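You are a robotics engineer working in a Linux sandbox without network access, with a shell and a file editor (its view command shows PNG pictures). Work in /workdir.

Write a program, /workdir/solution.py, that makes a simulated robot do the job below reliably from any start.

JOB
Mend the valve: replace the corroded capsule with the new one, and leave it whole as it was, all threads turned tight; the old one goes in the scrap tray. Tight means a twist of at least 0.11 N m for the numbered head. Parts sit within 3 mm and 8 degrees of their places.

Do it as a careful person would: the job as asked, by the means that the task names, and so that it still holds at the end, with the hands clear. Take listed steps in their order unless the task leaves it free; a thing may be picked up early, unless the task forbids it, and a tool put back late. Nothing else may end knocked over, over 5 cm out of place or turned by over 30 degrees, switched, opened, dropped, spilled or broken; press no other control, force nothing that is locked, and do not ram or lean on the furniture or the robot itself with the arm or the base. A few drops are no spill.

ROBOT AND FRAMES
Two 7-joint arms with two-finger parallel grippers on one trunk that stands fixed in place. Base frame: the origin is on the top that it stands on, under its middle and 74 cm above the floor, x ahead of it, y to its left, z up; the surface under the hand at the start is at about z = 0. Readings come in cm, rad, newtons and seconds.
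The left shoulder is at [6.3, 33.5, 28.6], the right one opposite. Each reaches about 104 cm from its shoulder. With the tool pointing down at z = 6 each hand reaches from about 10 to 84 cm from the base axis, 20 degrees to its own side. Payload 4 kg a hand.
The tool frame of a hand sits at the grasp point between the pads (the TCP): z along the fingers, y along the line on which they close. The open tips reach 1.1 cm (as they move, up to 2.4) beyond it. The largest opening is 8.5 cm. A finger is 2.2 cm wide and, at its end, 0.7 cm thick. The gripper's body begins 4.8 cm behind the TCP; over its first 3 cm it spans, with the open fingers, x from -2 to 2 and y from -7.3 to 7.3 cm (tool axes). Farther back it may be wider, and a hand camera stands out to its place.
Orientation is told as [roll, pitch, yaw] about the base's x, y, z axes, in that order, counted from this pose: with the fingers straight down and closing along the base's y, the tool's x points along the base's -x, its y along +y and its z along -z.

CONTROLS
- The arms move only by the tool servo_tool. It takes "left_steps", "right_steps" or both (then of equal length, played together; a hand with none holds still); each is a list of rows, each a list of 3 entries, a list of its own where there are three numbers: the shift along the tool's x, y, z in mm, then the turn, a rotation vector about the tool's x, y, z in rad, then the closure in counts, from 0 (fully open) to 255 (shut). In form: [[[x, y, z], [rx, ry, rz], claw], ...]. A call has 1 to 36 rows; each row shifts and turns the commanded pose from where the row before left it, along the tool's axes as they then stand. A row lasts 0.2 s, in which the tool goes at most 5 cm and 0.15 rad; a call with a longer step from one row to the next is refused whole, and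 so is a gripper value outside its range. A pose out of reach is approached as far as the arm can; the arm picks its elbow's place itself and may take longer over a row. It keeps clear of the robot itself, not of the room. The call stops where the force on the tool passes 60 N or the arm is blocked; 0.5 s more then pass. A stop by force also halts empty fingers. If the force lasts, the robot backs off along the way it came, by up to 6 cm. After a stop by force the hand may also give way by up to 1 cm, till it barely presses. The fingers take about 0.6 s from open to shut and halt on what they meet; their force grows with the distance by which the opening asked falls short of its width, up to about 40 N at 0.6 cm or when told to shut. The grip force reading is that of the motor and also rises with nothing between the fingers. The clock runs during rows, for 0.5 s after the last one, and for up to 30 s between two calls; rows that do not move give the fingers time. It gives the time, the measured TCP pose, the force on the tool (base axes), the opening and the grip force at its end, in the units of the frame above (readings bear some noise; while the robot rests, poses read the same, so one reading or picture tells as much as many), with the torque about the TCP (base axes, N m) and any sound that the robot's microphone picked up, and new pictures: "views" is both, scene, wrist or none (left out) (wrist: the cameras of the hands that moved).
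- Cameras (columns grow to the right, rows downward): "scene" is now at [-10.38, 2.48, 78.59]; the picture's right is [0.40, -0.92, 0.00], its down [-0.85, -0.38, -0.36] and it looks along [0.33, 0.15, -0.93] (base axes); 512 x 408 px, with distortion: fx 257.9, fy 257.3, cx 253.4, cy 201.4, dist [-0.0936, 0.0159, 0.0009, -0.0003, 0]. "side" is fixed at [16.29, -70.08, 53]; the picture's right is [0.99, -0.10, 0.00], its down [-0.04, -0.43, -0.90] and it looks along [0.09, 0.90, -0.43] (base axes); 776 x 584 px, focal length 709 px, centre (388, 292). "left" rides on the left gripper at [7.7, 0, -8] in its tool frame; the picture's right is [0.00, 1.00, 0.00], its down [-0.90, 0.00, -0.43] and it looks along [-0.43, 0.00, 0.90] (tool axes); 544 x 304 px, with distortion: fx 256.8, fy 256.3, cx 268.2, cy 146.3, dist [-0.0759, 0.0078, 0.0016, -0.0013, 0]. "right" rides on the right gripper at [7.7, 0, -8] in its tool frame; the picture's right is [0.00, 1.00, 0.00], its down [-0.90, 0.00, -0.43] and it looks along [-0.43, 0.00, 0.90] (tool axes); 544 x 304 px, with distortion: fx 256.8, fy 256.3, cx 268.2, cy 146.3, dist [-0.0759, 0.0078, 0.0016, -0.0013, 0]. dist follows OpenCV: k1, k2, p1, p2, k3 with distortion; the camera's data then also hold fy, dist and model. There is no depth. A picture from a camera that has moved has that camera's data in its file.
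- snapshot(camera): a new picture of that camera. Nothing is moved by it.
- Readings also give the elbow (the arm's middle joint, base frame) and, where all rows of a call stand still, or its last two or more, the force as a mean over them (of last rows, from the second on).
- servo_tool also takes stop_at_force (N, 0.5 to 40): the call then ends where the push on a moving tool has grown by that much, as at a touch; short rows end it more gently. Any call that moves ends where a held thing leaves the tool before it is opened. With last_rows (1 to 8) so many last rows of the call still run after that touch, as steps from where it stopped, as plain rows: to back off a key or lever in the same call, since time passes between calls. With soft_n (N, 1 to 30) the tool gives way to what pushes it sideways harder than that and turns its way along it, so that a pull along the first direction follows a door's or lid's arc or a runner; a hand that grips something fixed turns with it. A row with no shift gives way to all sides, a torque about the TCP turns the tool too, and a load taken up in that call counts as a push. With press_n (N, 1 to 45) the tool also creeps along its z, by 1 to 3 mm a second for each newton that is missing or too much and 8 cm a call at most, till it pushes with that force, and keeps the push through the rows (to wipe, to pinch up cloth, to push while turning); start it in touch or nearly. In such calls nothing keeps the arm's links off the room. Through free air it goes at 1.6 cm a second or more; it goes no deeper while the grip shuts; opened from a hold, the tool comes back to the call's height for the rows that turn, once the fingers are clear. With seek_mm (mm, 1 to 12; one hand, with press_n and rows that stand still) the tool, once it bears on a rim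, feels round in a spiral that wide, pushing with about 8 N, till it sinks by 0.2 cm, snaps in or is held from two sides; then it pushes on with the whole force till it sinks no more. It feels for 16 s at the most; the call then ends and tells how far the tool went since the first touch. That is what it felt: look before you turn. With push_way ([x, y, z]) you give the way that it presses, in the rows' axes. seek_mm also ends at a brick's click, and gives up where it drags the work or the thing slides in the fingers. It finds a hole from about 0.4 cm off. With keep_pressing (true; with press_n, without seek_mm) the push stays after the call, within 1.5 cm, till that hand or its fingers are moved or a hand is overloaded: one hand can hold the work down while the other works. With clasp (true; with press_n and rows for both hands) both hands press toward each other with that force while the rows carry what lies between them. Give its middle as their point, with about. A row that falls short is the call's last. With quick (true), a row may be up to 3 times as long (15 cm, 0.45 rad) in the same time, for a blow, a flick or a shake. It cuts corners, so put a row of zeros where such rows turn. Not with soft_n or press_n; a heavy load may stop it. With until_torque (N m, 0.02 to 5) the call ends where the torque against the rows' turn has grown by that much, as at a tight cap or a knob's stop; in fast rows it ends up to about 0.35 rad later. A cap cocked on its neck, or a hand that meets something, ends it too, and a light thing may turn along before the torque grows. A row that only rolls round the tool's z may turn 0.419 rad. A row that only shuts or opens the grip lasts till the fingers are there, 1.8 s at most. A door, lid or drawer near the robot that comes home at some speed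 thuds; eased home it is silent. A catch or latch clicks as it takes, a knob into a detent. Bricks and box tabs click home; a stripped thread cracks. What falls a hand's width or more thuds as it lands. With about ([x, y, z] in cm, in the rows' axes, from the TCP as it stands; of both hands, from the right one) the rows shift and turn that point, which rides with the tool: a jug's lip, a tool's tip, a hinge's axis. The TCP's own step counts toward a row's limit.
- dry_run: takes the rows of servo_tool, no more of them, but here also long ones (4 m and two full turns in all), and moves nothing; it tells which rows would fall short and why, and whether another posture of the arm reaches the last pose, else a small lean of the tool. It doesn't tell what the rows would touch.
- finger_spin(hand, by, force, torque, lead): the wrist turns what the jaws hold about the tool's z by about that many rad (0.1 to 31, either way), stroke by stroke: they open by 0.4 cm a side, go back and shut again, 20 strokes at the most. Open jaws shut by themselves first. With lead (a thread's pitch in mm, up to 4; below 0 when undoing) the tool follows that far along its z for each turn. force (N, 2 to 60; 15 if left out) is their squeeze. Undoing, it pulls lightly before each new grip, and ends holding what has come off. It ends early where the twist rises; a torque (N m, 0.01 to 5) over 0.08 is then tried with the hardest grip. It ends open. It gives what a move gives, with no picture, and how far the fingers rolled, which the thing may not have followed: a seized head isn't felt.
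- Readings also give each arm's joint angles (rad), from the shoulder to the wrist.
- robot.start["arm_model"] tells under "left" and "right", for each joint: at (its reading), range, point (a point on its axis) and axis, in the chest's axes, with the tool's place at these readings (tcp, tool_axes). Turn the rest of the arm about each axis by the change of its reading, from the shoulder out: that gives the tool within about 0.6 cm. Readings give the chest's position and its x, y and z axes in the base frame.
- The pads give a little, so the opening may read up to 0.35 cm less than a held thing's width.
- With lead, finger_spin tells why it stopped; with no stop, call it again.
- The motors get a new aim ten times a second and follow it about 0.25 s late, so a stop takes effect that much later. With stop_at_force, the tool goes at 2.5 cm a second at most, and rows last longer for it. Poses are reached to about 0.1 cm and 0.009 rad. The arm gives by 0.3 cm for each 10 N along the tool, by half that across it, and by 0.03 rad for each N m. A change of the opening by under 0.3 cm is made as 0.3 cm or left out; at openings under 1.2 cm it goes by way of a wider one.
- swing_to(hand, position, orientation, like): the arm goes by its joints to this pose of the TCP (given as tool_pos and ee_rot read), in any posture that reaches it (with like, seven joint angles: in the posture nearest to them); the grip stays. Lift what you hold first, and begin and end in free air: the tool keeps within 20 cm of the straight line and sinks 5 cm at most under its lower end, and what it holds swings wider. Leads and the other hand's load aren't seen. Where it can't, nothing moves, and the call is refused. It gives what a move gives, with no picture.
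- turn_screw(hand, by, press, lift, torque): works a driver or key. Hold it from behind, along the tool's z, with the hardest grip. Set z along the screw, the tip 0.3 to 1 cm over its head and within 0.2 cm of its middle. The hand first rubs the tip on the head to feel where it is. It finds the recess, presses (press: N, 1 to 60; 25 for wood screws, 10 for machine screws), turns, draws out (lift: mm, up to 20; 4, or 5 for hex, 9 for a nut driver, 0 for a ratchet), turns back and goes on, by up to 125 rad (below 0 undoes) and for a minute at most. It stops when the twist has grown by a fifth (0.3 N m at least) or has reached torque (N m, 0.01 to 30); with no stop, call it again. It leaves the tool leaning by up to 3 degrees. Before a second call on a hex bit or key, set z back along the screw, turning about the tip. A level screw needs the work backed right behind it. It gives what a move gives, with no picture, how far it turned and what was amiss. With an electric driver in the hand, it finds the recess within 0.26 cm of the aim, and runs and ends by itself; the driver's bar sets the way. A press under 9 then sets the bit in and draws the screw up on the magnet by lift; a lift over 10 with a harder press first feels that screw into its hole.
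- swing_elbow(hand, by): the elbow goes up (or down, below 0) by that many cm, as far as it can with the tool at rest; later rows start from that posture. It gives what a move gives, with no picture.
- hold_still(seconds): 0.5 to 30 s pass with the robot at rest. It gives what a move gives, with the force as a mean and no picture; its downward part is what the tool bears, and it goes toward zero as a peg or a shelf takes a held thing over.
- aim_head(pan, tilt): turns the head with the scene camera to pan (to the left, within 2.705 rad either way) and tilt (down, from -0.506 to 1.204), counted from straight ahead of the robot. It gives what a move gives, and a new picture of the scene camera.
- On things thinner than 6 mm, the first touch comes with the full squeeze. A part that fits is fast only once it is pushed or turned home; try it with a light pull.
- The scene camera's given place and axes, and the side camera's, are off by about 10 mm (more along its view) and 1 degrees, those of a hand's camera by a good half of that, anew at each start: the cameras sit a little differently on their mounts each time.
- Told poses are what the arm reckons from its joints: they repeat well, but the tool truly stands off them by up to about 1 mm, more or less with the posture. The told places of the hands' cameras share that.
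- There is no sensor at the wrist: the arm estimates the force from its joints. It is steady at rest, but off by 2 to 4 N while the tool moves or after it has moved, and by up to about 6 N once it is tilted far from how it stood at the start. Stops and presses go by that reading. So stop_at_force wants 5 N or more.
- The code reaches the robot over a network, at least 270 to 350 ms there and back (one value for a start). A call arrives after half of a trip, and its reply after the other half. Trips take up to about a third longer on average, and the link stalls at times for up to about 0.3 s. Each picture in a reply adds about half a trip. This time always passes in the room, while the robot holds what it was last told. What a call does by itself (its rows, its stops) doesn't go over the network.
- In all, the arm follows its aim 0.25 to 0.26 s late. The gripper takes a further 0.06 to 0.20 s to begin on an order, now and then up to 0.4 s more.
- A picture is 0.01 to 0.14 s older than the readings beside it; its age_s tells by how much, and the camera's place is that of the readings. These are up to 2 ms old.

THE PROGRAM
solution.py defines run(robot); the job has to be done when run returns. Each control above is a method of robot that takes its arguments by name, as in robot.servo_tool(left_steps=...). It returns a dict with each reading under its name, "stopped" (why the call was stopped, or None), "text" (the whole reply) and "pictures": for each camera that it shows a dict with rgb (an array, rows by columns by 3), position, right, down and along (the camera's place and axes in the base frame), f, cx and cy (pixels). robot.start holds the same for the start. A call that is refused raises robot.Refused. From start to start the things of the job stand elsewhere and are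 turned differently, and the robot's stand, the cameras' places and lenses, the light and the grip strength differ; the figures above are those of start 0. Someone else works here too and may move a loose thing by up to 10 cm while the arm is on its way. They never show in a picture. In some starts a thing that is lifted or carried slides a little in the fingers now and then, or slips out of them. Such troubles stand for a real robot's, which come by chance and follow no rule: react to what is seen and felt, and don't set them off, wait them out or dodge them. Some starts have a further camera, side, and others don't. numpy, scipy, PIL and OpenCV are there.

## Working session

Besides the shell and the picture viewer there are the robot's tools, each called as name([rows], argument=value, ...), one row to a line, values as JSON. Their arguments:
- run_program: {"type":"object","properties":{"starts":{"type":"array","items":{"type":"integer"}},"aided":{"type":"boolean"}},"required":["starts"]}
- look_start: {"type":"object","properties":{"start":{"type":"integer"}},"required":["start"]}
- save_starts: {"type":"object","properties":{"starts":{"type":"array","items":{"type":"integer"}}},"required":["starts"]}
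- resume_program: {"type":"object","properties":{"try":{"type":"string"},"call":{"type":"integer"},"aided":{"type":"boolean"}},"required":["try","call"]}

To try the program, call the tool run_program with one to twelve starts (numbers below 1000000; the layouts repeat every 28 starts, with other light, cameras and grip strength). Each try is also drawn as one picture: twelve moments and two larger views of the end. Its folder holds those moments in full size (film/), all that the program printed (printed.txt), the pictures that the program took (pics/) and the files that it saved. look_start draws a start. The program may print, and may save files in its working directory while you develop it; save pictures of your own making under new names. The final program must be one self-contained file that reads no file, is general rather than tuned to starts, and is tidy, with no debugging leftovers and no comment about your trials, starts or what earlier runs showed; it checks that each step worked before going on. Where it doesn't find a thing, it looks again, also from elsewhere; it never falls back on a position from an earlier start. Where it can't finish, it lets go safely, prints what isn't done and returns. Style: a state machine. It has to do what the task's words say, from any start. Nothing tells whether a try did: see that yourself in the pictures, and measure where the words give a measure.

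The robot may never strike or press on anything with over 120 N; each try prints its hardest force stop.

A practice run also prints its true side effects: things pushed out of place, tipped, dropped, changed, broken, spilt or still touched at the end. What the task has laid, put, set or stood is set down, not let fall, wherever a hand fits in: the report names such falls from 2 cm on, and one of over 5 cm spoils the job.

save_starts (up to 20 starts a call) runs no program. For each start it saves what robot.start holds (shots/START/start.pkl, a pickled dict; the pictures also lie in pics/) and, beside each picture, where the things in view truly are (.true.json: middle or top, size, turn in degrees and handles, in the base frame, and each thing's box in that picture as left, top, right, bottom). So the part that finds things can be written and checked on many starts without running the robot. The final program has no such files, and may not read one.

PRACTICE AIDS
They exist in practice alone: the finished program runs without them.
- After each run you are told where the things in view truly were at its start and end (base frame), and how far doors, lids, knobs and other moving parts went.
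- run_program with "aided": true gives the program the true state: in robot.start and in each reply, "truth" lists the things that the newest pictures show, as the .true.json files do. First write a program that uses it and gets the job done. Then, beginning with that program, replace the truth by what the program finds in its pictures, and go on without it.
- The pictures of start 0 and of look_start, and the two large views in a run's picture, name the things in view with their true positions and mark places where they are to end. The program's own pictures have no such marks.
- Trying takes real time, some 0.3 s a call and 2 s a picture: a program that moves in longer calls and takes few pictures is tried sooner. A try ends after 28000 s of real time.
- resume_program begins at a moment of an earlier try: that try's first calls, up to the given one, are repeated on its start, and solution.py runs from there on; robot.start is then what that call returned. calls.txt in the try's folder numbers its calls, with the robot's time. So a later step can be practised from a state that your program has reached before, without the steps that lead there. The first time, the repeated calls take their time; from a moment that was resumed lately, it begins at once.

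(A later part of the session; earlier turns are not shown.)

```bash
cd /workdir && cat dev/p2_arm.py dev/p3_space.py
```

```text
# ---------------------------------------------------------------- the arms

DOWN = np.diag([-1.0, 1.0, -1.0])
SHOULDERS = {"left": np.array([6.3, 33.5, 28.6]), "right": np.array([6.3, -33.5, 28.6])}
TRAVEL_Z = 22.0
HIGH_Z = 33.0
TOUCH = 6.0


def tool_rotation(yaw, pitch=0.0):
    """The fingers close along a level line; the pitch leans the hand about that line."""
    return turn(yaw * UP) @ DOWN @ turn(pitch * LEFT)


def yaw_and_pitch(rotation):
    return np.arctan2(-rotation[0, 1], rotation[1, 1]), np.arctan2(rotation[2, 0], -rotation[2, 2])


def wrapped(angle):
    return (angle + np.pi) % (2 * np.pi) - np.pi


def above(position):
    return np.r_[position[:2], max(position[2], TRAVEL_Z)]


def finger_corners(width):
    """Points that span each of the two fingers, in the tool's axes."""
    inner, tip = width / 2 - 0.05, tip_length(width) - 0.4
    side = [(inner, tip), (inner + 1.25, tip), (inner, -6), (8, -4.8), (8, -6)]
    return np.array([[(x, sign * y, z) for x in (-1.2, 1.2) for y, z in side] for sign in (-1, 1)])


def hand_balls(width):
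    """Balls that fill the hand and its camera: x, y, z in the tool's axes, and the radius."""
    half, tip = width / 2, tip_length(width)
    middle = [(7.7, 0, -9, 2.6), (5, 0, -11, 2.5), (0, 0, -9, 4), (0, 0, -13, 4.3), (0, 0, -17, 4.8), (0, 0, -22, 4.8)]
    side = np.array([(-0.5, half + 0.4, tip - 0.5, 0.6), (0.5, half + 0.4, tip - 0.5, 0.6),
                     (0, half + 0.6, tip - 2.5, 1.3), (0, half + 1.8, tip - 5.2, 1.9),
                     (0, half / 2 + 3.6, -6.3, 2), (5.5, 2.5, -17.5, 2.5)])
    return np.vstack([middle, side, side * [1, -1, 1, 1]])


class Slipped(Exception):
    """The held part has left the fingers."""


class Arm:
    """One arm, with the pose that it was last told (goal, goal_rotation) and its camera."""

    def __init__(self, robot, side):
        self.robot, self.side = robot, side
        self.sign = 1 if side == "right" else -1
        self.shoulder = SHOULDERS[side]
        self.ease = 0.8 * self.sign     # the wrist angle at which it works most freely
        self.mount = np.zeros(6)        # the error of its camera's mount
        self.valve = None               # the valve's axis as this arm reckons it
        self.setbacks = Counter()       # how often it has failed to get to each part or to set it down
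        self.heard = ""
        self.read(robot.start)
        self.goal, self.goal_rotation = self.position, self.rotation
        self.opening = min(self.width, 8.5)

    def read(self, reply):
        self.reply = reply
        self.heard += reply["text"].partition("heard:")[2].partition("\n")[0]
        value = lambda name: np.array(reply[f"{self.side}_{name}"], float)
        self.position, self.force, self.moment = value("tool_pos"), value("contact_force"), value("moment")
        self.rotation = Rotation.from_euler("xyz", value("ee_rot")).as_matrix() @ DOWN
        self.width = float(value("gripper_width"))
        self.last_joint = self.sign * value("joint angles")[6]

    def bearing(self, position):
        return np.arctan2(position[1] - self.shoulder[1], position[0] - self.shoulder[0])

    def facing(self, position, wrist, pitch=0.0):
        """The tool's rotation at a position, with the last joint about this far from its middle."""
        return tool_rotation(self.bearing(position) + np.pi + wrist, pitch)

    def wrist_at(self, position, rotation):
        return wrapped(yaw_and_pitch(rotation)[0] - self.bearing(position) - np.pi)

    @property
    def wrist(self):
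        return self.last_joint + wrapped(self.wrist_at(self.goal, self.goal_rotation) - self.last_joint)

    def rows(self, poses, step, angle=0.13):
        """Rows that lead straight from the goal through the poses."""
        rows, position, rotation = [], self.goal, self.goal_rotation
        closure = int(np.clip(round(255 * (1 - self.opening / 8.5)), 0, 255))
        for next_position, next_rotation in poses:
            shift = next_position - position
            spin = Rotation.from_matrix(rotation.T @ next_rotation).as_rotvec()
            count = int(max(np.linalg.norm(shift) / step, np.linalg.norm(spin) / angle)) + 1
            for i in range(count):
                local = shift @ rotation @ turn(spin * i / count)
                rows.append([(10 * local / count).tolist(), (spin / count).tolist(), closure])
            position, rotation = next_position, next_rotation
        return rows

    def follow(self, poses, step=4.0, angle=0.13, **limits):
        """Go through the poses. Returns False if the arm was stopped on the way."""
        rows, start = self.rows(poses, step, angle), self.goal
        for first in range(0, len(rows), 36):
            self.read(self.robot.servo_tool(**{f"{self.side}_steps": rows[first:first + 36]}, **limits))
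            if self.reply["stopped"]:
                break
        position, rotation = poses[-1]
        arrived = not self.reply["stopped"] and "out of reach" not in self.reply["text"]
        if arrived:
            trust = 0.3 if np.linalg.norm(self.force) < 4 else 0.0
            error = Rotation.from_matrix(rotation.T @ self.rotation).as_rotvec()
            self.goal = position + trust * (self.position - position)
            self.goal_rotation = rotation @ turn(trust * error)
        elif "stop_at_force" in limits and np.allclose(rotation, self.goal_rotation, atol=0.03):
            way = unit(position - start)
            self.goal, self.goal_rotation = start + way * ((self.position - start) @ way), rotation
        else:
            self.goal, self.goal_rotation = self.position, self.rotation
        if "left the tool" in (self.reply["stopped"] or ""):
            raise Slipped()
        return arrived

    def move(self, position, rotation=None, **options):
        return self.follow([(position, self.goal_rotation if rotation is None else rotation)], **options)

    def feel(self, position, rotation=None, force=TOUCH, step=0.25):
        """Move slowly; returns False if something was touched before the end."""
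        return self.move(position, rotation, step=step, stop_at_force=force)

    def route(self, position, rotation):
        """Poses that lead up, round the shoulder at a safe height, and down to the target."""
        height = max(self.goal[2], position[2], TRAVEL_Z)
        ends = [(np.linalg.norm((p - self.shoulder)[:2]), self.bearing(p), wrist, yaw_and_pitch(r)[1])
                for p, r, wrist in ((self.goal, self.goal_rotation, self.wrist),
                                    (position, rotation, self.wrist_at(position, rotation)))]
        change = abs(np.subtract(*ends)) / [3.5, 3.5 / max(ends[0][0], ends[1][0]), 0.11, 0.11]
        poses = []
        for radius, bearing, wrist, pitch in np.linspace(*ends, int(np.linalg.norm(change)) + 2):
            place = np.r_[(self.shoulder + radius * level(bearing))[:2], height]
            poses.append((place, self.facing(place, wrist, pitch)))
        return poses + [(position, rotation)]

    def travel(self, position, rotation):
        if self.follow(self.route(position, rotation), step=4.5, angle=0.145):
            return True
        return not self.reply["stopped"] and self.move(position, rotation)

    def rise(self):
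        return self.move(above(self.goal), step=2.5)

    def reaches(self, position, rotation):
        route = self.route(position, rotation)
        rows = self.rows(route[:-2:4] + route[-2:], 1000, 10)
        return "every row" in self.robot.dry_run(**{f"{self.side}_steps": rows})["text"]

    def set_fingers(self, opening):
        self.opening = float(np.clip(opening, 0, 8.5))
        rows = self.rows([(self.goal, self.goal_rotation)], 1)
        self.read(self.robot.servo_tool(**{f"{self.side}_steps": rows}))

    def rest(self, seconds=0.5):
        self.read(self.robot.hold_still(seconds=seconds))

    def look(self):
        view = View(self.robot.snapshot(camera=self.side)["pictures"][self.side], self.mount)
        return view.without(self.position + finger_corners(self.width) @ self.rotation.T)

    def retire(self):
        """Out of the way of the other arm and of the scene camera."""
        place = np.array([36.0, -56.0 * self.sign, 42.0])
        self.travel(place, self.facing(place, np.clip(self.wrist, -1, 1)))


# ---------------------------------------------------------------- what stands on the top

# Obstacles of known shape are upright posts: x, y, radius, bottom, top.
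ROBOT_POSTS = ([(0, 0, 5.0, 0, 9.5)] + [(x, 0, 3.4, 9.0, 12.5) for x in (-9, -6, -3, 0, 3, 5.5)]
               + [(-0.2 * z + 2, 0, 2.6, z, z + 8) for z in (12, 20, 28, 36)]
               + [(x, y, 5.5, 0, 36) for x, y, _ in SHOULDERS.values()])
HEADINGS = level(np.arange(12) * np.pi / 12)


def post_drums(posts):
    return [drum(np.array([x, y, (bottom + top) / 2]), radius, top - bottom) for x, y, radius, bottom, top in posts]


def half_height(part, axis):
    return part.radius if abs(axis[2]) < 0.5 else part.height / 2


class Space:
    """Cells of a cubic cm that count as solid until a ray that ends on bare wood has passed through them."""
    CORNER = np.array([-25.0, -55.0, 0.0])
    OVERHANG = 12   # few rays reach the top through higher cells: these are free over a free one

    def __init__(self):
        self.solid = np.ones((90, 111, 29), bool)
        self.field = None

    def carve(self, view, margin=5):
        loose = cv2.dilate(np.maximum(view.tints["purple"], view.tints["copper"]), np.ones((7, 7)))
        bare = (np.maximum(view.tints["wood"], loose) * view.clear > 0.4).astype(np.uint8)
        bare = cv2.erode(cv2.medianBlur(bare, 5), np.ones((margin, margin)))
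        _, labels, stats, _ = cv2.connectedComponentsWithStats(bare)
        bare = (bare * (stats[labels, cv2.CC_STAT_AREA] > 6000)).astype(np.float32)
        cells = np.argwhere(self.solid)
        self.solid[tuple(cells.T)] = view.sample(bare, view.project(cells + self.CORNER)) < 0.5
        self.solid[..., self.OVERHANG:] = np.logical_and.accumulate(self.solid[..., self.OVERHANG:], 2)
        self.field = None

    def leave_out(self, spot, radius):
        """Clear the cells round an obstacle whose shape is known."""
        cells = np.moveaxis(np.indices(self.solid.shape[:2]), 0, -1) + self.CORNER[:2]
        self.solid[np.linalg.norm(cells - spot, axis=-1) < radius] = False
        self.field = None

    def bare(self, spots):
        """The share of bare top close round each spot."""
        share = ndimage.uniform_filter(1.0 - self.solid[..., 0], 3)
        return ndimage.map_coordinates(share, (spots - self.CORNER)[:, :2].T, order=1)

    def room(self, points, posts):
        """Distance from each point to the nearest obstacle."""
        if self.field is None:
            self.field = ndimage.distance_transform_edt(~self.solid)
        flat = points.reshape(-1, 3)
        room = ndimage.map_coordinates(self.field, (flat - self.CORNER).T, order=1, mode="nearest")
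        room += np.maximum(flat[:, 2] - self.solid.shape[2], 0) - 0.3
        for x, y, radius, bottom, top in posts:
            beside = np.hypot(flat[:, 0] - x, flat[:, 1] - y) - radius
            beyond = np.maximum(bottom - flat[:, 2], flat[:, 2] - top)
            outside = np.hypot(np.maximum(beside, 0), np.maximum(beyond, 0))
            room = np.minimum(room, outside + np.minimum(np.maximum(beside, beyond), 0))
        return room.reshape(points.shape[:-1])


class Bench:
    """The valve, the tray and the loose parts as last seen, and the free space between them."""

    def __init__(self):
        self.space = Space()
        self.valve = None
        self.tray = None
        self.loose = {}
        self.misses = []    # spots where a part was expected and did not show
        self.bumps = []     # poses at which the hand met something, or that it did not get to

    def in_tray(self, spots):
        axes = np.array([np.cross(UP, self.tray.axis), self.tray.axis])
        return np.all(abs((spots - self.tray.centre) @ axes.T) < TRAY_SIDES / 2 - 0.5, axis=-1)

    def floor(self, spots):
        return TRAY_FLOOR * self.in_tray(spots)

    def part_posts(self, without):
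        return [(*pose.centre[:2], np.hypot(part.radius, pose.lying * part.height / 2), 0, 2 * pose.centre[2])
                for part, pose in self.loose.items() if part is not without]

    def posts(self, without):
        """Every obstacle of known shape but one part."""
        rim = grid(np.linspace(-0.5, 0.5, 9), np.linspace(-0.5, 0.5, 12))
        rim = (rim[abs(rim).max(1) == 0.5] * TRAY_SIDES) @ [np.cross(UP, self.tray.axis), self.tray.axis]
        return (ROBOT_POSTS + [(*self.valve[:2], 5.5, 0, 7), (*self.valve[:2], 3.1, 0, 14)]
                + [(x, y, 0.2, 0, TRAY_RIM) for x, y, _ in rim + self.tray.centre] + self.part_posts(without))

    def hand_room(self, grasps, without):
        """The least gap to anything as the open hand comes down to each grasp."""
        balls = np.array([hand_balls(grasp.gauge + grasp.play) for grasp in grasps])
        points = np.array([grasp.position + ball[:, :3] @ grasp.rotation.T for grasp, ball in zip(grasps, balls)])
        points = points + np.multiply.outer([0, 1, 3, 6, 9], UP)[:, None, None]
        return (self.space.room(points, self.posts(without)) - balls[..., 3]).min((0, 2))

    def parking(self, arm, part):
        """A roomy spot near the valve that the arm reaches well, as (cost, spot)."""
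        spots = grid(np.arange(5, 45), np.arange(-42, 43), [0.0])
        posts = self.posts(part) + [(*position[:2], 0, 0, 1) for position, _ in self.bumps]
        room = np.minimum(self.space.room(spots, posts), self.space.room(spots + 11 * UP, posts) - 2.5)
        reach = np.linalg.norm((spots - arm.shoulder)[:, :2], axis=1)
        costs = (2 * np.maximum(7.5 - room, 0) + 20 * self.in_tray(spots) + 2 * np.maximum(31 - reach, 0)
                 + np.maximum(reach - 62, 0) + 0.2 * np.linalg.norm(spots - self.valve, axis=1))
        return costs.min(), spots[costs.argmin()]

    def sight(self, view, part, around, radius):
        """The part on the top within a radius of a spot, standing or lying; None if it does not show."""
        hidden = ROBOT_POSTS + [(*self.valve[:2], 3.3, 2, 14)] + self.part_posts(part)
        view = view.without(post_drums(hidden))
        span = np.arange(-radius, radius, 0.25 if radius < 6 else 0.4)
        spots = grid(span, span, [0.0]) + around * [1, 1, 0]
        doubts = sum((np.linalg.norm(spots - miss, axis=1) < 1.5 for miss in self.misses), np.zeros(len(spots)))
        spots = spots[(self.space.bare(spots) > 0.6) & (doubts < 3)]
        best = 1.2, None
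        for axes in ([UP], HEADINGS[:6], HEADINGS[6:]):
            centres = spots + UP * (self.floor(spots) + half_height(part, axes[0]))[:, None]
            blob, pose = best_blob(view, part, centres, axes)
            if blob > 0.4:
                edge, pose = fit_pose(view, part, pose, [AHEAD, LEFT], [0.3 * UP] * pose.lying)
                best = max(best, (blob + edge - 0.12 * pose.lying, pose), key=lambda entry: entry[0])
        return best[1] and self.right_end_up(view, part, best[1])

    def right_end_up(self, view, part, pose):
        """Point the axis to the part's top: as it was thought to be, unless an end shows whether it is open."""
        thought = self.loose[part].axis if part in self.loose else UP
        towards = thought + 0.2 * (UP - AHEAD)
        near = np.sign((view.origin - pose.centre) @ pose.axis) * pose.axis
        face = pose.centre + near * part.height / 2
        if part in (HEAD, CUP) and unit(view.origin - face) @ near > 0.3:
            towards = -near if hollow(view, part, face, near) else near
        return Pose(pose.centre, np.sign(towards @ pose.axis) * pose.axis)

    def on_valve(self, view, part):
        """Whether the part shows on the valve, seated or not."""
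        for foot in np.arange(part.seat, part.entry + 0.4, 0.5):
            pose = standing(part, self.valve, foot)
            tint, _ = view.share(part.tint, drum(pose.centre + UP * part.height / 2, part.radius / 2, 0))
            if tint > 0.5 and tint + fit_pose(view, part, pose, 0.15 * np.eye(3))[0] > 1.35:
                return True
        return False

    def update(self, view, without):
        """Take in a view from high up, and follow whatever else has been moved."""
        self.space.carve(view)
        self.tray = find_tray(view) or self.tray
        for part, pose in self.loose.items():
            ground, seen = view.share("ground", drum(pose.centre, part.radius / 2, part.height / 2, pose.axis))
            if part is not without and ground > 0.6 and seen > 0.6:
                self.loose[part] = self.sight(view, part, pose.centre, 12) or pose
```

```bash
cd /workdir && cat dev/p4_job.py
```

```text
# ---------------------------------------------------------------- the job

MENDED = [NEW, CUP, HEAD, GUARD]
WRISTS = np.linspace(-2.2, 2.2, 23)
PITCH_RANGE = (-0.6, 1.18)
STROKE = 1.4
TIGHT = 0.22
MOST_VISITS = 15
# Sideways shifts, in the tool's axes, with which a part is offered to its seat.
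OFFERS = np.vstack([np.zeros(3), 0.16 * level(np.pi / 3 * np.array([0, 2, 4, 1, 3, 5])),
                    0.3 * level(np.arange(10) * np.pi * 3 / 5)])


class State(Enum):
    SURVEY = auto()     # find the valve, the tray and the new capsule, and set the cameras right
    CHOOSE = auto()     # decide which part comes next
    TAKE = auto()       # grip the topmost part on the valve and draw it off
    UNSCREW = auto()
    FIND = auto()       # look for a loose part
    PICK = auto()       # pick a loose part up
    PARK = auto()       # set the held part down on a free spot
    SCRAP = auto()      # set the old capsule down in the tray
    FIT = auto()        # set the held part on the valve
    SCREW = auto()
    SNAP = auto()
    RECOVER = auto()    # a part is not where it should be
    INSPECT = auto()    # a last look at the work
    DONE = auto()


class Stuck(Exception):
    """The job cannot be carried on."""


@dataclass
class Grasp:
    position: np.ndarray
    rotation: np.ndarray
    gauge: float        # width of the part between the pads
    play: float = 1.5   # how much wider the open fingers stand
    cost: float = 0.0


def grasp_point(part, pose, rotation, downs=(-UP,), depth=0.9):
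    """The TCP for a grip whose tips go at most the depth past the part's middle,
    and stay clear of the top with each of the downs facing it."""
    tip = pose.centre
    for down in downs:
        upright = abs(down @ pose.axis) > 0.5
        lean = abs(down @ rotation[:, 0])
        bare = part.bare if upright and lean < 0.05 else 0.25 + 1.1 * lean
        tip = tip + down * min((part.height / 2 if upright else part.radius) - bare, depth)
    return tip - tip_length(gauge_of(part, pose, rotation)) * rotation[:, 2]


def gauge_of(part, pose, rotation):
    return part.height if abs(pose.axis @ rotation[:, 1]) > 0.5 else 2 * part.radius


def grasps(part, pose, bearing):
    """Ways to grip a loose part. Those that let it be fitted at once, or be turned upright, cost least."""
    askew = part is not OLD and pose.axis[2] < 0.5
    if pose.lying:
        heading = np.arctan2(pose.axis[1], pose.axis[0])
        sides = [(heading + half, depth, cost) for half in (0, np.pi) for depth, cost in ((0.9, 0), (0.35, 1.5))]
        ends = [(heading + quarter, 1.6 - part.radius, 2) for quarter in (-np.pi / 2, np.pi / 2)]
    else:
        sides, ends = [(bearing + np.pi + wrist, 0.9, 0) for wrist in WRISTS], []
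    ways = [(yaw, pitch, [-UP], depth, cost + 2 * abs(pitch) + 2 * (pitch != 0) + 6 * askew)
            for yaw, depth, cost in sides + ends for pitch in (0, 0.2, -0.2, 0.35, -0.35, 0.55, 0.8)]
    ways += [(yaw, pitch, [-UP, down], depth, cost) for yaw, depth, cost in sides if askew
             for pitch, down in ((1.05, -level(yaw)), (-0.45, level(yaw))) if down @ pose.axis < 0.5]
    for yaw, pitch, downs, depth, cost in ways:
        rotation = tool_rotation(yaw, pitch)
        position, gauge = grasp_point(part, pose, rotation, downs, depth), gauge_of(part, pose, rotation)
        yield Grasp(position, rotation, gauge, 1.5, cost)
        yield Grasp(position, rotation, gauge, 0.7, cost + 1.5)


class Job:
    def __init__(self, robot):
        self.robot = robot
        self.arm, self.spare = (Arm(robot, side) for side in SHOULDERS)
        self.bench = Bench()
        self.fitted = [OLD, CUP, HEAD, GUARD]
        self.part = None            # the part being dealt with
        self.held = None            # its pose in the tool's axes while it is in the fingers
        self.gauge = 0.0            # its width between the pads
        self.turned = Counter()     # how far each part has been turned since the start
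        self.dropped = set()        # parts that may be the wrong way up

    def run(self):
        state, visits = State.SURVEY, Counter()
        try:
            while state is not State.DONE:
                visits[state, self.part] += 1
                if visits[state, self.part] > MOST_VISITS:
                    raise Stuck(f"step {state.name} keeps failing")
                try:
                    state = getattr(self, state.name.lower())()
                except Slipped:
                    state = State.RECOVER
            print("The valve is mended, and the corroded capsule is in the scrap tray.")
        except (Stuck, self.robot.Refused) as reason:
            print(f"Stopped: {reason}. Not done: {'; '.join(self.undone())}.")
        self.stand_down()

    def scrapped(self):
        return OLD in self.bench.loose and self.bench.in_tray(self.bench.loose[OLD].centre)

    def due(self):
        """The part whose turn it is."""
        if OLD in self.fitted:
            return self.fitted[-1]
        if not self.scrapped():
            return OLD
        return next((part for part in MENDED if part not in self.fitted), None)

    def undone(self):
        steps = [] if self.scrapped() else ["put the corroded capsule in the scrap tray"]
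        steps += [f"fit the {part.name}" for part in MENDED if OLD in self.fitted or part not in self.fitted]
        return steps or ["the last inspection"]

    def stand_down(self):
        """Set down whatever is still held, and take the hand away."""
        with suppress(Stuck, Slipped, self.robot.Refused):
            if self.held and self.part not in self.fitted:
                self.arm.rise()
                self.park()
        with suppress(Slipped, self.robot.Refused):
            if self.held:
                self.let_go()
            self.arm.retire()

    # ---- handling

    def use(self, arm):
        if arm is not self.arm:
            self.arm.retire()
            self.arm, self.spare = arm, self.arm

    def arms_for(self, *spots):
        """Both arms, first the one that works at these spots with less strain."""
        def strain(arm):
            reaches = [np.linalg.norm((spot - arm.shoulder)[:2]) for spot in spots]
            overreach = max(28 - min(reaches), max(reaches) - 64, 0)
            return overreach + 3 * (arm is self.spare) + 3 * arm.setbacks[self.part]

        return sorted((self.arm, self.spare), key=strain)

    def look_down(self, spot, height, wrist):
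        """A view from about over the spot, as near as the hand comes with ease."""
        arm = self.arm
        place = np.array([np.clip(spot[0], 14, 42), arm.sign * min(arm.sign * spot[1], 20), height])
        place += level(arm.bearing(place)) * max(29 - np.linalg.norm((place - arm.shoulder)[:2]), 0)
        arm.travel(place, arm.facing(place, wrist))
        return arm.look()

    def look_round(self, spot):
        """Where the room over a spot seems tight, see from all sides how much there really is."""
        column = spot * [1, 1, 0] + np.outer([5, 11], UP)
        for wrist in np.array([0, 1.9, -1.9]) * self.arm.sign:
            if np.any(self.bench.space.room(column, []) < [4, 8]):
                self.bench.update(self.look_down(spot, HIGH_Z, wrist), self.part)

    def at_valve(self, foot, wrist):
        """The hand's pose for a grip on the part with its foot this high on the valve."""
        rotation = self.arm.facing(self.arm.valve, wrist)
        return grasp_point(self.part, standing(self.part, self.arm.valve, foot), rotation), rotation

    def carrying_to(self, centre, rotation):
        return centre - rotation @ self.held.centre, rotation

    def held_pose(self):
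        return Pose(self.arm.position + self.arm.rotation @ self.held.centre, self.arm.rotation @ self.held.axis)

    def hold(self, pose):
        self.held = Pose((pose.centre - self.arm.position) @ self.arm.rotation, pose.axis @ self.arm.rotation)

    def check_grip(self):
        if not -0.45 < self.arm.width - self.gauge < 0.3:
            raise Slipped()

    def grip(self, pose, squeeze=0.75):
        self.arm.set_fingers(self.gauge - squeeze)
        self.check_grip()
        self.hold(pose)
        self.held.centre[1] = 0
        self.turned[self.part] -= yaw_and_pitch(self.arm.rotation)[0]

    def open_for(self, gauge, play=1.5):
        self.gauge = gauge
        self.arm.set_fingers(gauge + play)

    def release(self):
        if self.held:
            self.turned[self.part] += yaw_and_pitch(self.arm.rotation)[0]
        self.held = None
        self.open_for(self.gauge)

    def let_go(self):
        """Open the fingers, but only once what is still between them bears on something."""
        if self.arm.width > self.arm.opening + 0.25:
            with suppress(Slipped):
                self.arm.feel(self.arm.goal * [1, 1, 0], step=0.3)
        self.release()

    def measure_held(self, way=-UP, shifts=np.arange(-0.8, 1.7, 0.4)):
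        """See how far the part has slid along one way in the fingers. Returns the view."""
        self.check_grip()
        view, pose = self.arm.look(), self.held_pose()
        fits = [fit_pose(view, self.part, Pose(pose.centre + shift * way, pose.axis), [0.3 * way]) for shift in shifts]
        edge, pose = max(fits, key=lambda fit: fit[0])
        if edge > 0.35:
            self.hold(pose)
        return view

    def best_grasp(self, options, least_room):
        """The best of these grasps that has room and is in reach."""
        arm, ranked = self.arm, []
        for grasp, room in zip(options, self.bench.hand_room(options, self.part)):
            wrist = arm.wrist_at(grasp.position, grasp.rotation)
            bumps = sum(np.linalg.norm((place - grasp.position)[:2]) < 3 and place[2] > grasp.position[2] - 0.1
                        and np.linalg.norm(rotation - grasp.rotation) < 0.9 for place, rotation in self.bench.bumps)
            strain = 3 * max(1.2 - room, 0) + 0.3 * max(3 - room, 0) + 0.25 * abs(wrist - arm.ease)
            if room > least_room and abs(wrist) < 2.3:
                ranked.append((grasp.cost + strain + 6 * bumps, grasp))
        ranked.sort(key=lambda entry: entry[0])
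        return next((grasp for _, grasp in ranked[:80] if arm.reaches(grasp.position, grasp.rotation)), None)

    def set_down(self, spot, still_free):
        """Set the held part on the spot, as near to upright as the grip allows. Returns whether it is there."""
        arm, part, bench = self.arm, self.part, self.bench
        lean = np.arctan2(self.held.axis[0], -self.held.axis[2]) if abs(self.held.axis[1]) < 0.5 else 0.0
        pitches = [wrapped(lean + quarters * np.pi / 2) for quarters in (0, 1, -1, 2)]
        pitch = next(pitch for pitch in pitches if PITCH_RANGE[0] < pitch < PITCH_RANGE[1])
        centre = spot + UP * (bench.floor(spot) + half_height(part, tool_rotation(0, pitch) @ self.held.axis))
        options = [Grasp(*self.carrying_to(centre, arm.facing(spot, wrist, pitch)), self.gauge) for wrist in WRISTS]
        target = self.best_grasp(options, -1.0)
        if target and arm.travel(above(target.position), target.rotation):
            bench.update(self.measure_held(), part)
            if not still_free():
                return False
            position, _ = self.carrying_to(centre, target.rotation)
            touched = arm.feel(position + 0.8 * UP, step=0.5) and not arm.feel(position - 0.9 * UP)
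            self.check_grip()
            if touched and arm.position[2] < position[2] + 0.6:
                bench.loose[part] = Pose(centre, self.held_pose().axis)
                self.release()
                arm.rise()
                return True
        self.back_off(bench.bumps, (above(spot), target.rotation if target else DOWN))
        return False

    def back_off(self, record, entry):
        record.append(entry)
        self.arm.setbacks[self.part] += 1
        self.arm.rise()
        return State.FIND

    def confirm_loose(self, view):
        """See that the part is where it was set down."""
        seen = self.bench.sight(view, self.part, self.bench.loose[self.part].centre, 4)
        if not seen:
            return State.FIND
        self.bench.loose[self.part] = seen
        return State.CHOOSE

    def shows_on_valve(self, part):
        views = (self.look_down(self.arm.valve, TRAVEL_Z, wrist * self.arm.ease) for wrist in (1, -1))
        return any(self.bench.on_valve(view, part) for view in views)

    def stroke(self, foot, wrist, lead=THREAD_LEAD, **limits):
        """Turn the hand about the valve to a wrist angle; returns the height of the head's foot after it."""
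        start = self.arm.wrist
        wrists = np.linspace(start, wrist, 5)[1:]
        self.arm.follow([self.at_valve(foot + lead * (angle - start), angle) for angle in wrists], **limits)
        return float(np.clip(foot + lead * (self.arm.wrist - start), HEAD.seat, HEAD.rest))

    def regrip_head(self, foot, wrist, squeeze):
        self.stroke(foot, wrist, lead=0)
        self.grip(standing(HEAD, self.arm.valve, foot), squeeze)

    def lifts_freely(self):
        return self.arm.feel(self.arm.goal + 0.5 * UP, force=8, step=0.1)

    # ---- states

    def survey(self):
        bench = self.bench
        for arm in (self.spare, self.arm):
            arm.retire()
        for pan, tilt in ((0, 1.2), (0.5, 1.1), (-0.5, 1.1), (0, 0.9)):
            view = View(self.robot.aim_head(pan=pan, tilt=tilt)["pictures"]["scene"])
            bench.space.carve(view, margin=17)
            bench.tray = find_tray(view) or bench.tray
            score, guard = find_guard(view.without(post_drums(ROBOT_POSTS)), [25, 0], 30, 0.6)
            if score > 0.55:
                break
        around = guard.centre if score > 0.55 else self.search_valve()
        views = []
        for arm in sorted((self.arm, self.spare), key=lambda arm: np.linalg.norm(arm.shoulder - around)):
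            self.use(arm)
            views += self.set_camera_right(around)
            if arm.valve is None:
                return State.SURVEY
            around = bench.valve = arm.valve
        for view in views:
            bench.space.carve(view)
            bench.tray = find_tray(view) or bench.tray
        if not bench.tray:
            return State.SURVEY
        for x, y, radius, _, _ in ROBOT_POSTS + [(*bench.valve[:2], 5.5, 0, 0)]:
            bench.space.leave_out((x, y), radius + 2)
        sightings = (bench.sight(view, NEW, bench.valve, 30) for view in reversed(views))
        if seen := next(filter(None, sightings), None):
            bench.loose[NEW] = seen
        self.look_round(bench.tray.centre)
        return State.CHOOSE

    def search_valve(self):
        for y in (0, -15, 15):
            score, guard = find_guard(self.look_down([25, y], 40, 0), [25, y], 25, 0.5)
            if score > 0.6:
                return guard.centre
        raise Stuck("the valve is not to be seen")

    def set_camera_right(self, around):
        """Look at the guard from all sides, ever closer, to learn the camera's mount and the valve's axis."""
        arm, views = self.arm, []
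        arm.valve = None
        score, guard = find_guard(self.look_down(around, HIGH_Z, 0), around, 6, 0.3)
        if score < 0.5:
            return []
        valve = guard.centre * [1, 1, 0]
        for stations in ([(HIGH_Z, 0, 2), (HIGH_Z, 0, -2), (TRAVEL_Z, 6, -2), (TRAVEL_Z, 6, 2)],
                         [(16.5, 0, 1.6), (16.5, 0, arm.ease), (16.5, 0, -1.6)]):
            for height, outward, wrist in stations:
                views.append(self.look_down(valve + outward * level(arm.bearing(valve)), height, wrist))
            mount, valve, misfit = calibrate(views, valve)
            if not misfit < 1.0:
                return []
        arm.mount, arm.valve = mount, valve
        return views

    def choose(self):
        self.part = self.due()
        if self.part is None:
            return State.INSPECT
        return State.TAKE if self.part in self.fitted else State.FIND

    def take(self):
        part, bench = self.part, self.bench
        if part is OLD:
            self.use(self.arms_for(bench.valve, bench.tray.centre)[0])
        elif bench.parking(self.spare, part)[0] + 4 < bench.parking(self.arm, part)[0]:
            self.use(self.spare)
        arm = self.arm
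        self.open_for(2 * part.radius)
        position, rotation = self.at_valve(part.seat, -STROKE if part is HEAD else arm.ease)
        if not (arm.travel(above(position), rotation) and arm.feel(position, step=0.5)):
            return State.RECOVER
        self.grip(standing(part, arm.valve, part.seat))
        if part is HEAD:
            return State.UNSCREW
        return self.draw_off()

    def unscrew(self):
        foot = HEAD.seat
        for _ in range(12):
            foot = self.stroke(foot, STROKE)
            if self.lifts_freely():
                return self.draw_off()
            self.release()
            self.regrip_head(foot, -STROKE, 0.75)
        raise Stuck("the numbered head does not come off")

    def draw_off(self):
        arm, part = self.arm, self.part
        if not arm.move(arm.goal + 2.5 * UP, step=0.25):
            return State.RECOVER
        self.fitted = [other for other in self.fitted if other is not part]
        arm.rise()
        self.measure_held()
        return State.SCRAP if part is OLD else State.PARK

    def find(self):
        part, bench = self.part, self.bench
        last = bench.loose[part].centre if part in bench.loose else bench.valve
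        self.use(self.arms_for(last, bench.tray.centre if part is OLD else bench.valve)[0])
        stations = [(last, TRAVEL_Z, 13), (last, HIGH_Z, 30)]
        stations += [(bench.valve + [x, y, 0], HIGH_Z, 40) for x, y in ((0, -22), (0, 22), (14, 0), (-9, 0))]
        for spot, height, radius in stations:
            for wrist in (self.arm.ease, 2.1 * self.arm.sign, -1.5 * self.arm.sign):
                view = self.look_down(spot, height, wrist)
                bench.update(view, part)
                if seen := bench.sight(view, part, spot, radius):
                    bench.loose[part] = seen
                    if np.linalg.norm(seen.centre - last) > 6:
                        return State.FIND
                    misplaced = part is not OLD and bench.in_tray(seen.centre)
                    return State.PICK if part is self.due() or misplaced else State.CHOOSE
        if self.shows_on_valve(part):
            return State.TAKE
        raise Stuck(f"the {part.name} is not to be seen")

    def plan_grasp(self, pose):
        for least_room in (-0.1, -1.5):
            for arm in (self.arm, self.spare):
                self.use(arm)
                if grasp := self.best_grasp(list(grasps(self.part, pose, arm.bearing(pose.centre))), least_room):
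                    return grasp
        raise Stuck(f"the {self.part.name} is out of reach")

    def pick(self):
        part, bench = self.part, self.bench
        planned = bench.loose[part]
        self.look_round(planned.centre)
        grasp = self.plan_grasp(planned)
        arm, rotation = self.arm, grasp.rotation
        self.open_for(grasp.gauge)
        hover = grasp.position + (2 * planned.centre[2] + 1) * UP
        if not (arm.travel(above(hover), rotation) and arm.feel(hover, step=0.5)):
            return self.back_off(bench.bumps, (above(hover), rotation))
        pose = bench.sight(arm.look(), part, planned.centre, 4)
        if not pose:
            return self.back_off(bench.misses, planned.centre * [1, 1, 0])
        bench.loose[part] = pose
        if np.linalg.norm(pose.centre - planned.centre) > 0.8 or pose.axis @ planned.axis < 0.98:
            arm.rise()
            return State.FIND
        position = grasp.position + pose.centre - planned.centre
        self.open_for(grasp.gauge, grasp.play)
        arm.move(np.r_[position[:2], arm.goal[2]])
        if not arm.feel(position, step=0.3):
            if arm.position[2] > position[2] + 0.5:
                return self.back_off(bench.bumps, (arm.position, rotation))
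            arm.move(arm.goal + 0.1 * UP)
        self.grip(pose)
        sideways = unit(rotation[:, 0] * [1, 1, 0])
        self.measure_held(sideways, (-0.4, 0, 0.4))
        if abs((self.held_pose().centre - pose.centre) @ sideways) > 0.6:
            return State.RECOVER
        arm.move(arm.goal + 2 * UP, step=0.5)
        arm.rise()
        self.check_grip()
        if part is OLD:
            return State.SCRAP
        return State.FIT if part is self.due() and self.held.axis[2] < -0.995 else State.PARK

    def park(self):
        arm, part, bench = self.arm, self.part, self.bench
        _, spot = bench.parking(arm, part)
        before = bench.space.room(spot, bench.posts(part))
        if self.set_down(spot, lambda: bench.space.room(spot, bench.posts(part)) > before - 1):
            return self.confirm_loose(self.arm.look())
        return State.PARK

    def scrap(self):
        bench = self.bench
        spot = bench.tray.centre
        if self.set_down(spot, lambda: np.linalg.norm(bench.tray.centre - spot) < 1):
            return self.confirm_loose(self.arm.look())
        self.look_round(bench.tray.centre)
        return State.SCRAP if self.arm.setbacks[OLD] < 3 else State.PARK

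    def fit(self):
        arm, part = self.arm, self.part
        wrist = arm.ease
        if part in (HEAD, GUARD):
            as_it_was = wrapped(-self.turned[part] - arm.bearing(arm.valve) - np.pi)
            wrist = np.clip(as_it_was, -0.8 if part is HEAD else -2.0, 2.0)
        rotation = arm.facing(arm.valve, wrist)

        def offered(foot, shift=np.zeros(3)):
            return self.carrying_to(standing(part, arm.valve + rotation @ shift, foot).centre, rotation)

        arm.travel(*offered(part.entry + 2.2))
        for shift in OFFERS:
            self.measure_held()
            arm.move(*offered(part.entry + 0.4, shift), step=0.8)
            arm.heard = ""
            arm.feel(*offered(part.rest - 0.8, shift))
            self.check_grip()
            foot = self.held_pose().centre[2] - part.height / 2
            if foot < part.rest + 0.5 and (part is not HEAD or self.thread_takes(wrist)):
                self.bench.loose.pop(part, None)
                self.release()
                return {HEAD: State.SCREW, GUARD: State.SNAP}.get(part) or self.confirm_fitted()
            arm.move(*offered(part.entry + 1.2, shift), step=0.8)
        if part in self.dropped and part is GUARD:
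            self.held.axis = -self.held.axis
        arm.rise()
        return State.PARK

    def thread_takes(self, wrist):
        """Start the head with a short turn, and try it with a light pull."""
        arm = self.arm
        arm.move(arm.goal - THREAD_LEAD * UP, arm.facing(arm.valve, wrist - 1.0), until_torque=0.3)
        return not self.lifts_freely()

    def confirm_fitted(self):
        self.arm.rise()
        if not self.shows_on_valve(self.part):
            return State.RECOVER
        self.fitted.append(self.part)
        return State.CHOOSE

    def screw(self):
        """Turn the head home. A light grip slips before the twist can do harm."""
        arm, foot, squeeze = self.arm, HEAD.rest - THREAD_LEAD, 0.4
        for _ in range(12):
            if foot <= HEAD.seat:
                squeeze = min(squeeze + 0.1, 0.75)
            self.regrip_head(foot, STROKE, squeeze)
            foot = self.stroke(foot, -STROKE, until_torque=0.3)
            if arm.reply["stopped"] or foot <= HEAD.seat:
                self.stroke(foot, arm.wrist - 0.2, lead=0)
            arm.rest()
            loaded = arm.moment[2]
            self.release()
            if loaded - arm.moment[2] > TIGHT:
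                return self.confirm_fitted() if foot < HEAD.seat + 0.2 else State.RECOVER
        return State.RECOVER

    def snap(self):
        """Press on the guard's top until its catch is heard."""
        arm = self.arm
        top = arm.valve + UP * (GUARD.seat + GUARD.height + tip_length(0))
        arm.move(top + 1.5 * UP)
        arm.set_fingers(0)
        arm.feel(top - 0.5 * UP)
        for _ in range(12):
            if "snap" in arm.heard or arm.force[2] > 48:
                break
            arm.move(arm.goal - 0.2 * UP, step=0.1)
        arm.move(top + 1.5 * UP, step=0.5)
        if "snap" not in arm.heard:
            return State.RECOVER
        self.release()
        return self.confirm_fitted()

    def recover(self):
        """Let go, and see whether the part is on the valve or must be looked for."""
        arm, part = self.arm, self.part
        arm.rest(1)
        self.let_go()
        arm.rise()
        arm.rest(1)
        self.fitted = [other for other in self.fitted if other is not part]
        self.dropped.add(part)
        self.bench.loose[part] = standing(part, arm.goal)
        if self.shows_on_valve(part):
            del self.bench.loose[part]
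            self.fitted += [part] if part is OLD or OLD in self.fitted else []
            return State.TAKE
        return State.FIND

    def inspect(self):
        self.part = OLD
        view = self.look_down(self.bench.tray.centre, TRAVEL_Z, self.arm.ease)
        self.bench.update(view, OLD)
        state = self.confirm_loose(view)
        return State.DONE if state is State.CHOOSE and self.scrapped() else state


def run(robot):
    Job(robot).run()
```

```bash
cd /workdir && cat dev/drop.py dev/hook.py dev/spy.py dev/ds.py dev/lg.py dev/ed.py dev/mk.sh dev/crop2.py dev/mkpix.py dev/plot.py; ls runs | tail -40
```

```text
# ======== development only: deliberate drops
import random as _random
_RNG = _random.Random(); _DROPS = Counter(); _follow = Arm.follow; P_DROP = 0.35
def _dropping(self, poses, step=4.0, angle=0.13, **limits):
    job = JOB
    key = job.part, OLD in job.fitted or job.part is OLD
    carrying = job.held and job.part not in job.fitted and PATH[-1][:4] in ('park', 'scra', 'fit')
    rows = self.rows(poses, step, angle)
    if carrying and self.goal[2] > 20 and len(rows) > 3 and _DROPS[key] < 1 and _RNG.random() < (P_DROP if len(poses) > 1 else .3):
        _DROPS[key] += 1
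        k = _RNG.randrange(1, min(len(rows)-1, 30 if len(poses) > 1 else 18))
        rows = rows[:k+2]
        for r in rows[k:]: r[2] = max(0, r[2]-55)
        self.read(self.robot.servo_tool(**{f"{self.side}_steps": rows}))
        self.goal, self.goal_rotation = self.position, self.rotation
        self.opening = self.width
        log('   DROP', job.part.name, self.position); PATH.append('DROP')
        raise Slipped()
    return _follow(self, poses, step, angle, **limits)
Arm.follow = _dropping
np.set_printoptions(suppress=True, linewidth=200)
import time as _time, traceback as _tb
def _tp(part):
    t = TR.get(TN[part]); return None if t is None else np.array(t['centre'], float)
def _wrap(cls, name, after):
    f = getattr(cls, name)
    def g(self, *a, **k):
        t0 = _time.process_time(); r = f(self, *a, **k); after(self, r, *a, **k); return r
    setattr(cls, name, g)
def _state(name):
    f = getattr(Job, name)
    def g(self):
        log('==', self.robot.n, name.upper(), self.part.name if self.part else '', self.arm.side, self.arm.reply.get('clock'))
        PATH.append(name[:4] + (':' + self.part.name.split()[0][:3] if self.part and name in ('reco', 'recover', 'find') else ''))
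        return f(self)
    setattr(Job, name, g)
PATH = []
for _s in State:
    if _s is not State.DONE: _state(_s.name.lower())
def _a(self, r, view, part, around, radius):
    t = _tp(part)
    log('   sight', part.name, radius, None if r is None else np.r_[r.centre, r.axis], 'err', None if r is None or t is None else r.centre - t, 'tilt', TR.get(TN[part], {}).get('tilt'))
_wrap(Bench, 'sight', _a)
def _a(self, r, *a):
    t = _tp(self.part)
    log('   held', self.held.centre, self.held.axis, 'err', None if t is None else (self.held_pose().centre - t) @ self.arm.rotation)
_wrap(Job, 'measure_held', _a)
_wrap(Job, 'set_camera_right', lambda self, r, around: log('   cal', self.arm.side, self.arm.mount, self.arm.valve, None if self.arm.valve is None or _tp(GUARD) is None else (self.arm.valve - _tp(GUARD))[:2]))
_wrap(Bench, 'on_valve', lambda self, r, view, part: log('   on_valve', part.name, r))
def _a(self, r, options, least):
    log('   plan', least, None if r is None else np.r_[r.position, self.arm.wrist_at(r.position, r.rotation), yaw_and_pitch(r.rotation)[1], r.gauge, r.play, self.bench.hand_room([r], self.part)], 'call', self.robot.n)
_wrap(Job, 'best_grasp', _a)
_rel = Job.release
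def _release(self):
    m = self.arm.moment[2]; h = self.held; foot = self.held_pose().centre - [0, 0, self.part.height/2] if h else None
    _rel(self)
    if h: log('   release', foot, 'twist', m - self.arm.moment[2], 'wrist', self.arm.wrist)
Job.release = _release
def run(robot):
    robot = Spy(robot)
    global JOB; JOB = Job(robot)
    try: JOB.run()
    except Exception: print(_tb.format_exc()[-900:])
    log('END', robot.last.get('clock'), _time.process_time())
    print(' '.join(PATH).replace('choo ', ''))


# ======== development only
import json as _json
_LOG = open('log.txt', 'w'); _REC = open('rec.jsonl', 'w'); TR = {}; _SEEN = {}
def log(*a): print(*[np.round(x, 2) if isinstance(x, (np.ndarray, float)) else x for x in a], file=_LOG, flush=True)
def C(n): return np.array(TR[n].get('centre', TR[n].get('top')), float)
TN = {GUARD: 'tamper guard', HEAD: 'numbered head', CUP: 'pressure cup', OLD: 'corroded capsule', NEW: 'capsule'}
class Spy:
    def __init__(s, robot):
        s.r = robot; s.start = robot.start; s.Refused = robot.Refused; s.n = 0; s.last = {}; s.note('start', {}, robot.start)
    def note(s, name, k, o):
        s.last.update({a: b for a, b in o.items() if a.startswith(('left_', 'right_'))})
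        for cam, pc in (o.get('pictures') or {}).items():
            _REC.write(_json.dumps(dict(cam=cam, position=list(map(float, pc['position'])), clock=o.get('clock'), truth=o.get('truth'), **s.last))+'\n'); _REC.flush()
        for t in o.get('truth') or []:
            TR[t['name']] = t
            if not any(w in t['name'] for w in ('lead', 'shirt', 'leaflet', 'cloth')) and t['name'] != 'scrap':
                key = (t.get('centre', t.get('top')), t.get('yaw'), t.get('tilt'))
                if _SEEN.get(t['name']) != key: _SEEN[t['name']] = key; log('      T', s.n, t['name'], *key)
        if name == 'servo_tool':
            n = 'left' if 'left_steps' in k else 'right'
            extra = [l[:150] for l in o['text'].split('\n') if not l.startswith(('left_', 'right_', 'chest', 'head pan', 'clock', 'right joints', 'left joints')) and l != o['stopped']]
            if extra or o['stopped'] or VERBOSE:
                log('   #', s.n, n[0], o['clock'], o[n+'_tool_pos'], o[n+'_ee_rot'], 'F', o[n+'_contact_force'], 'Mz', o[n+'_moment'][2], 'w', o[n+'_gripper_width'], (o['stopped'] or '').replace('the force on the tool changed by as much as was asked', 'TOUCH').split(';')[0][:110], extra or '')
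    def __getattr__(s, name):
        def call(**k):
            o = getattr(s.r, name)(**k); s.n += 1; s.note(name, k, o)
            return o
        return call
VERBOSE = False
from replay import *
import pickle
def mounts_of(run):
    f = run+'/mounts.pkl'
    if not os.path.exists(f):
        d, scene, views, mounts, valve = survey(run); pickle.dump((mounts, valve), open(f, 'wb'))
    return pickle.load(open(f, 'rb'))
def true_pose(part, t):
    tilt = np.radians(t.get('tilt', 0)); h = np.radians(t['yaw']+90)
    return Pose(np.array(t['centre'], float), unit(np.sin(tilt)*level(h)+np.cos(tilt)*UP))
def samples(run):
    """(view, part, true pose) for parts on the top that a wrist picture shows."""
    mounts, valve = mounts_of(run); last = None
    for x in load(run):
        if x['cam'] not in ('left', 'right') or x['file'].split('/')[-1].startswith('000'): continue
        v = None
        for part, name in TN.items():
            if name not in x['now']: continue
            t = x['truth'][name]
            if t['centre'][2] > 4.5 or t['centre'][2] < 0: continue
            v = v or mkview(x, mounts[x['cam']]); v.valve = valve
            p = true_pose(part, t)
            if np.linalg.norm(v.p-p.centre) < 4.5: continue
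            yield v, part, p
if __name__ == '__main__':
    for run in sorted(glob.glob('/workdir/runs/02[67]_*')):
        c = Counter((part.name[:5], int(round(np.degrees(np.arccos(p.axis[2]))/45))*45) for v, part, p in samples(run))
        print(run[-11:], dict(c))
import sys, re
# lg.py run from to : condensed log (truth lines only where a state begins)
run, lo, hi = sys.argv[1], int(sys.argv[2]), int(sys.argv[3])
n = 0; pend = {}
for l in open(f'/workdir/runs/{run}/log.txt'):
    l = l.rstrip()
    m = re.match(r'\s*(==|#|T) (\d+)', l)
    if m: n = int(m[2])
    if not lo <= n <= hi: continue
    if l.strip().startswith('T '):
        pend[re.sub(r' \[.*', '', l.split(None, 2)[2])] = l.strip(); continue
    if l.startswith('=='):
        for p in pend.values(): print('      ', p)
        pend = {}
        if 'CHOOSE' in l: continue
    l = re.sub(r' +', ' ', l).replace('stopped in row', 'row').replace('[ ', '[')
    print(l[:170])
p1, p2, p3, p4 = ('/workdir/dev/'+n for n in ('p1_vision.py', 'p2_arm.py', 'p3_space.py', 'p4_job.py'))
def sub(f, a, b, n=1):
    s = open(f).read(); assert s.count(a) >= 1, (f, a); assert n != 1 or s.count(a) == 1, (f, a, s.count(a)); open(f, 'w').write(s.replace(a, b))
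def between(f, a, b, new):
    s = open(f).read(); assert s.count(a) == 1, (f, a, s.count(a)); i = s.index(a); j = s.index(b, i+len(a)); open(f, 'w').write(s[:i]+new+s[j:])
#!/bin/sh
cd /workdir
cat dev/p1_vision.py dev/p2_arm.py dev/p3_space.py dev/p4_job.py > final.py
if [ "$1" = final ]; then cp final.py solution.py; else cat final.py dev/spy.py dev/hook.py $1 > solution.py; fi
python -c "import ast,sys; ast.parse(open('solution.py').read()); print(len(open('final.py').readlines()), 'lines')"
from ds import *
def crop(v, part, p, size=150, tint=None):
    px = v.project(p.centre); r = int(1.7*np.hypot(part.radius, part.height/2)*256/np.linalg.norm(p.centre-v.origin))
    get = lambda im: cv2.resize(cv2.getRectSubPix(im, (2*r, 2*r), tuple(map(float, px))), (size, size), interpolation=cv2.INTER_CUBIC)
    im = get(v.picture['rgb'][:, :, ::-1].copy())
    cv2.putText(im, f"{v.n} t{np.degrees(np.arccos(p.axis[2])):.0f}", (2, 12), 0, .4, (0, 255, 0), 1)
    if tint: im = np.vstack([im, get(np.dstack([(v.tints[t]*255*v.clear).astype(np.uint8) for t in (tint, tint, 'ground')]))])
    return im
def sheet(ims, cols=12):
    ims = ims+[np.zeros_like(ims[0])]*(-len(ims) % cols)
    cv2.imwrite('/workdir/v/a.png', np.vstack([np.hstack(ims[i:i+cols]) for i in range(0, len(ims), cols)]))
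def visible(v, part, p, most=32):
    pts = drum(p.centre, part.radius, part.height, p.axis)
    return v.sample(v.clear, v.project(pts)).mean() > .8 and np.linalg.norm(p.centre-v.origin) < most
if __name__ == '__main__':
    ims = []
    for run, name, k in eval(sys.argv[1]):
        s = [(v, part, p) for v, part, p in samples('/workdir/runs/'+run) if part.name.startswith(name) and visible(v, part, p)]
        s = [s[i] for i in np.unique(np.linspace(0, len(s)-1, k).astype(int))] if s else []
        ims += [crop(v, part, p, tint=part.tint) for v, part, p in s]
    sheet(ims)
from crop2 import *
def feats(v):
    log = np.log(v.rgb + 4)
    colour = np.stack([log[..., 0] - log[..., 1], log[..., 1] - log[..., 2], log[..., 1]])
    wooden = (abs(colour[0] - 0.28) < 0.2) & (abs(colour[1] - 0.6) < 0.38) & (v.rgb[..., 0] > 100)
    wood = np.median(colour[:, wooden], 1) if wooden.any() else np.array([0.25, 0.45, 5.0])
    return np.moveaxis(colour - wood[:, None, None], 0, -1), wood
out = []
rng = np.random.default_rng(0)
for run in sorted(glob.glob('/workdir/runs/02[67]_*')):
    cnt = Counter()
    for v, part, p in samples(run):
        if not visible(v, part, p, 45): continue
        d = np.linalg.norm(np.cross(v.valve+[0, 0, 8]-v.origin, unit(p.centre-v.origin)))
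        if d < 6: continue
        key = part, round(p.axis[2]), tuple(np.round(p.centre/3)); cnt[key] += 1
        if cnt[key] > 12: continue
        f, wood = feats(v)
        m = np.zeros(f.shape[:2], np.uint8)
        cv2.fillConvexPoly(m, cv2.convexHull(np.round(v.project(drum(p.centre, part.radius, part.height, p.axis))).astype(np.int32)), 1)
        s = 256/np.linalg.norm(p.centre-v.origin)
        din, dout = ndimage.distance_transform_edt(m), ndimage.distance_transform_edt(1-m)
        a = f[(din > 1+.12*s) & (v.clear > 0)]; b = f[(dout > 1+.15*s) & (dout < 1+.8*s) & (v.clear > 0)]
        if len(a) > 10 and len(b) > 10: out.append((run[-11:], v.n, part.name, p.axis[2], wood, a[rng.integers(len(a), size=200)], b[rng.integers(len(b), size=200)]))
pickle.dump(out, open('pix.pkl', 'wb'))
import pickle, numpy as np, cv2, sys
out = pickle.load(open('pix.pkl', 'rb'))
rows = []
for name in sys.argv[1:]:
    A = np.vstack([o[5] for o in out if o[2].startswith(name)]); B = np.vstack([o[6] for o in out if o[2].startswith(name)])
    ims = []
    for (i, ri), (j, rj) in (((1, (-1.5, 1)), (2, (-3.5, .8))), ((0, (-.8, 1)), (2, (-3.5, .8))), ((1, (-1.5, 1)), (0, (-.8, 1)))):
        H = [np.histogram2d(X[:, j], X[:, i], 250, [rj, ri])[0][::-1] for X in (A, B)]
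        H = [np.clip(np.log1p(h)/np.log1p(h.max())*1.5, 0, 1) for h in H]
        im = cv2.resize((255*np.dstack([H[0], H[0], H[1]])).astype(np.uint8), (500, 500), interpolation=cv2.INTER_NEAREST)
        for x in np.arange(np.ceil(ri[0]*2)/2, ri[1], .5):
            u = int((x-ri[0])/(ri[1]-ri[0])*500); cv2.line(im, (u, 0), (u, 499), (70, 70, 70)); cv2.putText(im, f'{x}', (u, 495), 0, .4, (0, 255, 0))
        for y in np.arange(np.ceil(rj[0]*2)/2, rj[1], .5):
            u = int(500-(y-rj[0])/(rj[1]-rj[0])*500); cv2.line(im, (0, u), (499, u), (70, 70, 70)); cv2.putText(im, f'{y}', (0, u), 0, .4, (0, 255, 0))
        cv2.putText(im, name+' x='+'ryl'[i]+' y='+'ryl'[j], (150, 15), 0, .5, (0, 255, 255)); ims.append(im)
    rows.append(np.hstack(ims))
cv2.imwrite('/workdir/v/a.png', np.vstack(rows))
018_start19
018_start8
018_start9
019_start101
019_start20
019_start21
019_start22
019_start23
019_start24
019_start25
019_start26
019_start27
019_start28
019_start30
019_start37
020_start22
021_start11
021_start3
022_start3
023_start0
024_start0
024_start20
024_start21
025_start0
025_start20
025_start21
026_start0
026_start18
026_start21
026_start4
026_start5
026_start7
027_start1
027_start10
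027_start11
027_start2
027_start3
027_start6
027_start8
027_start9
```

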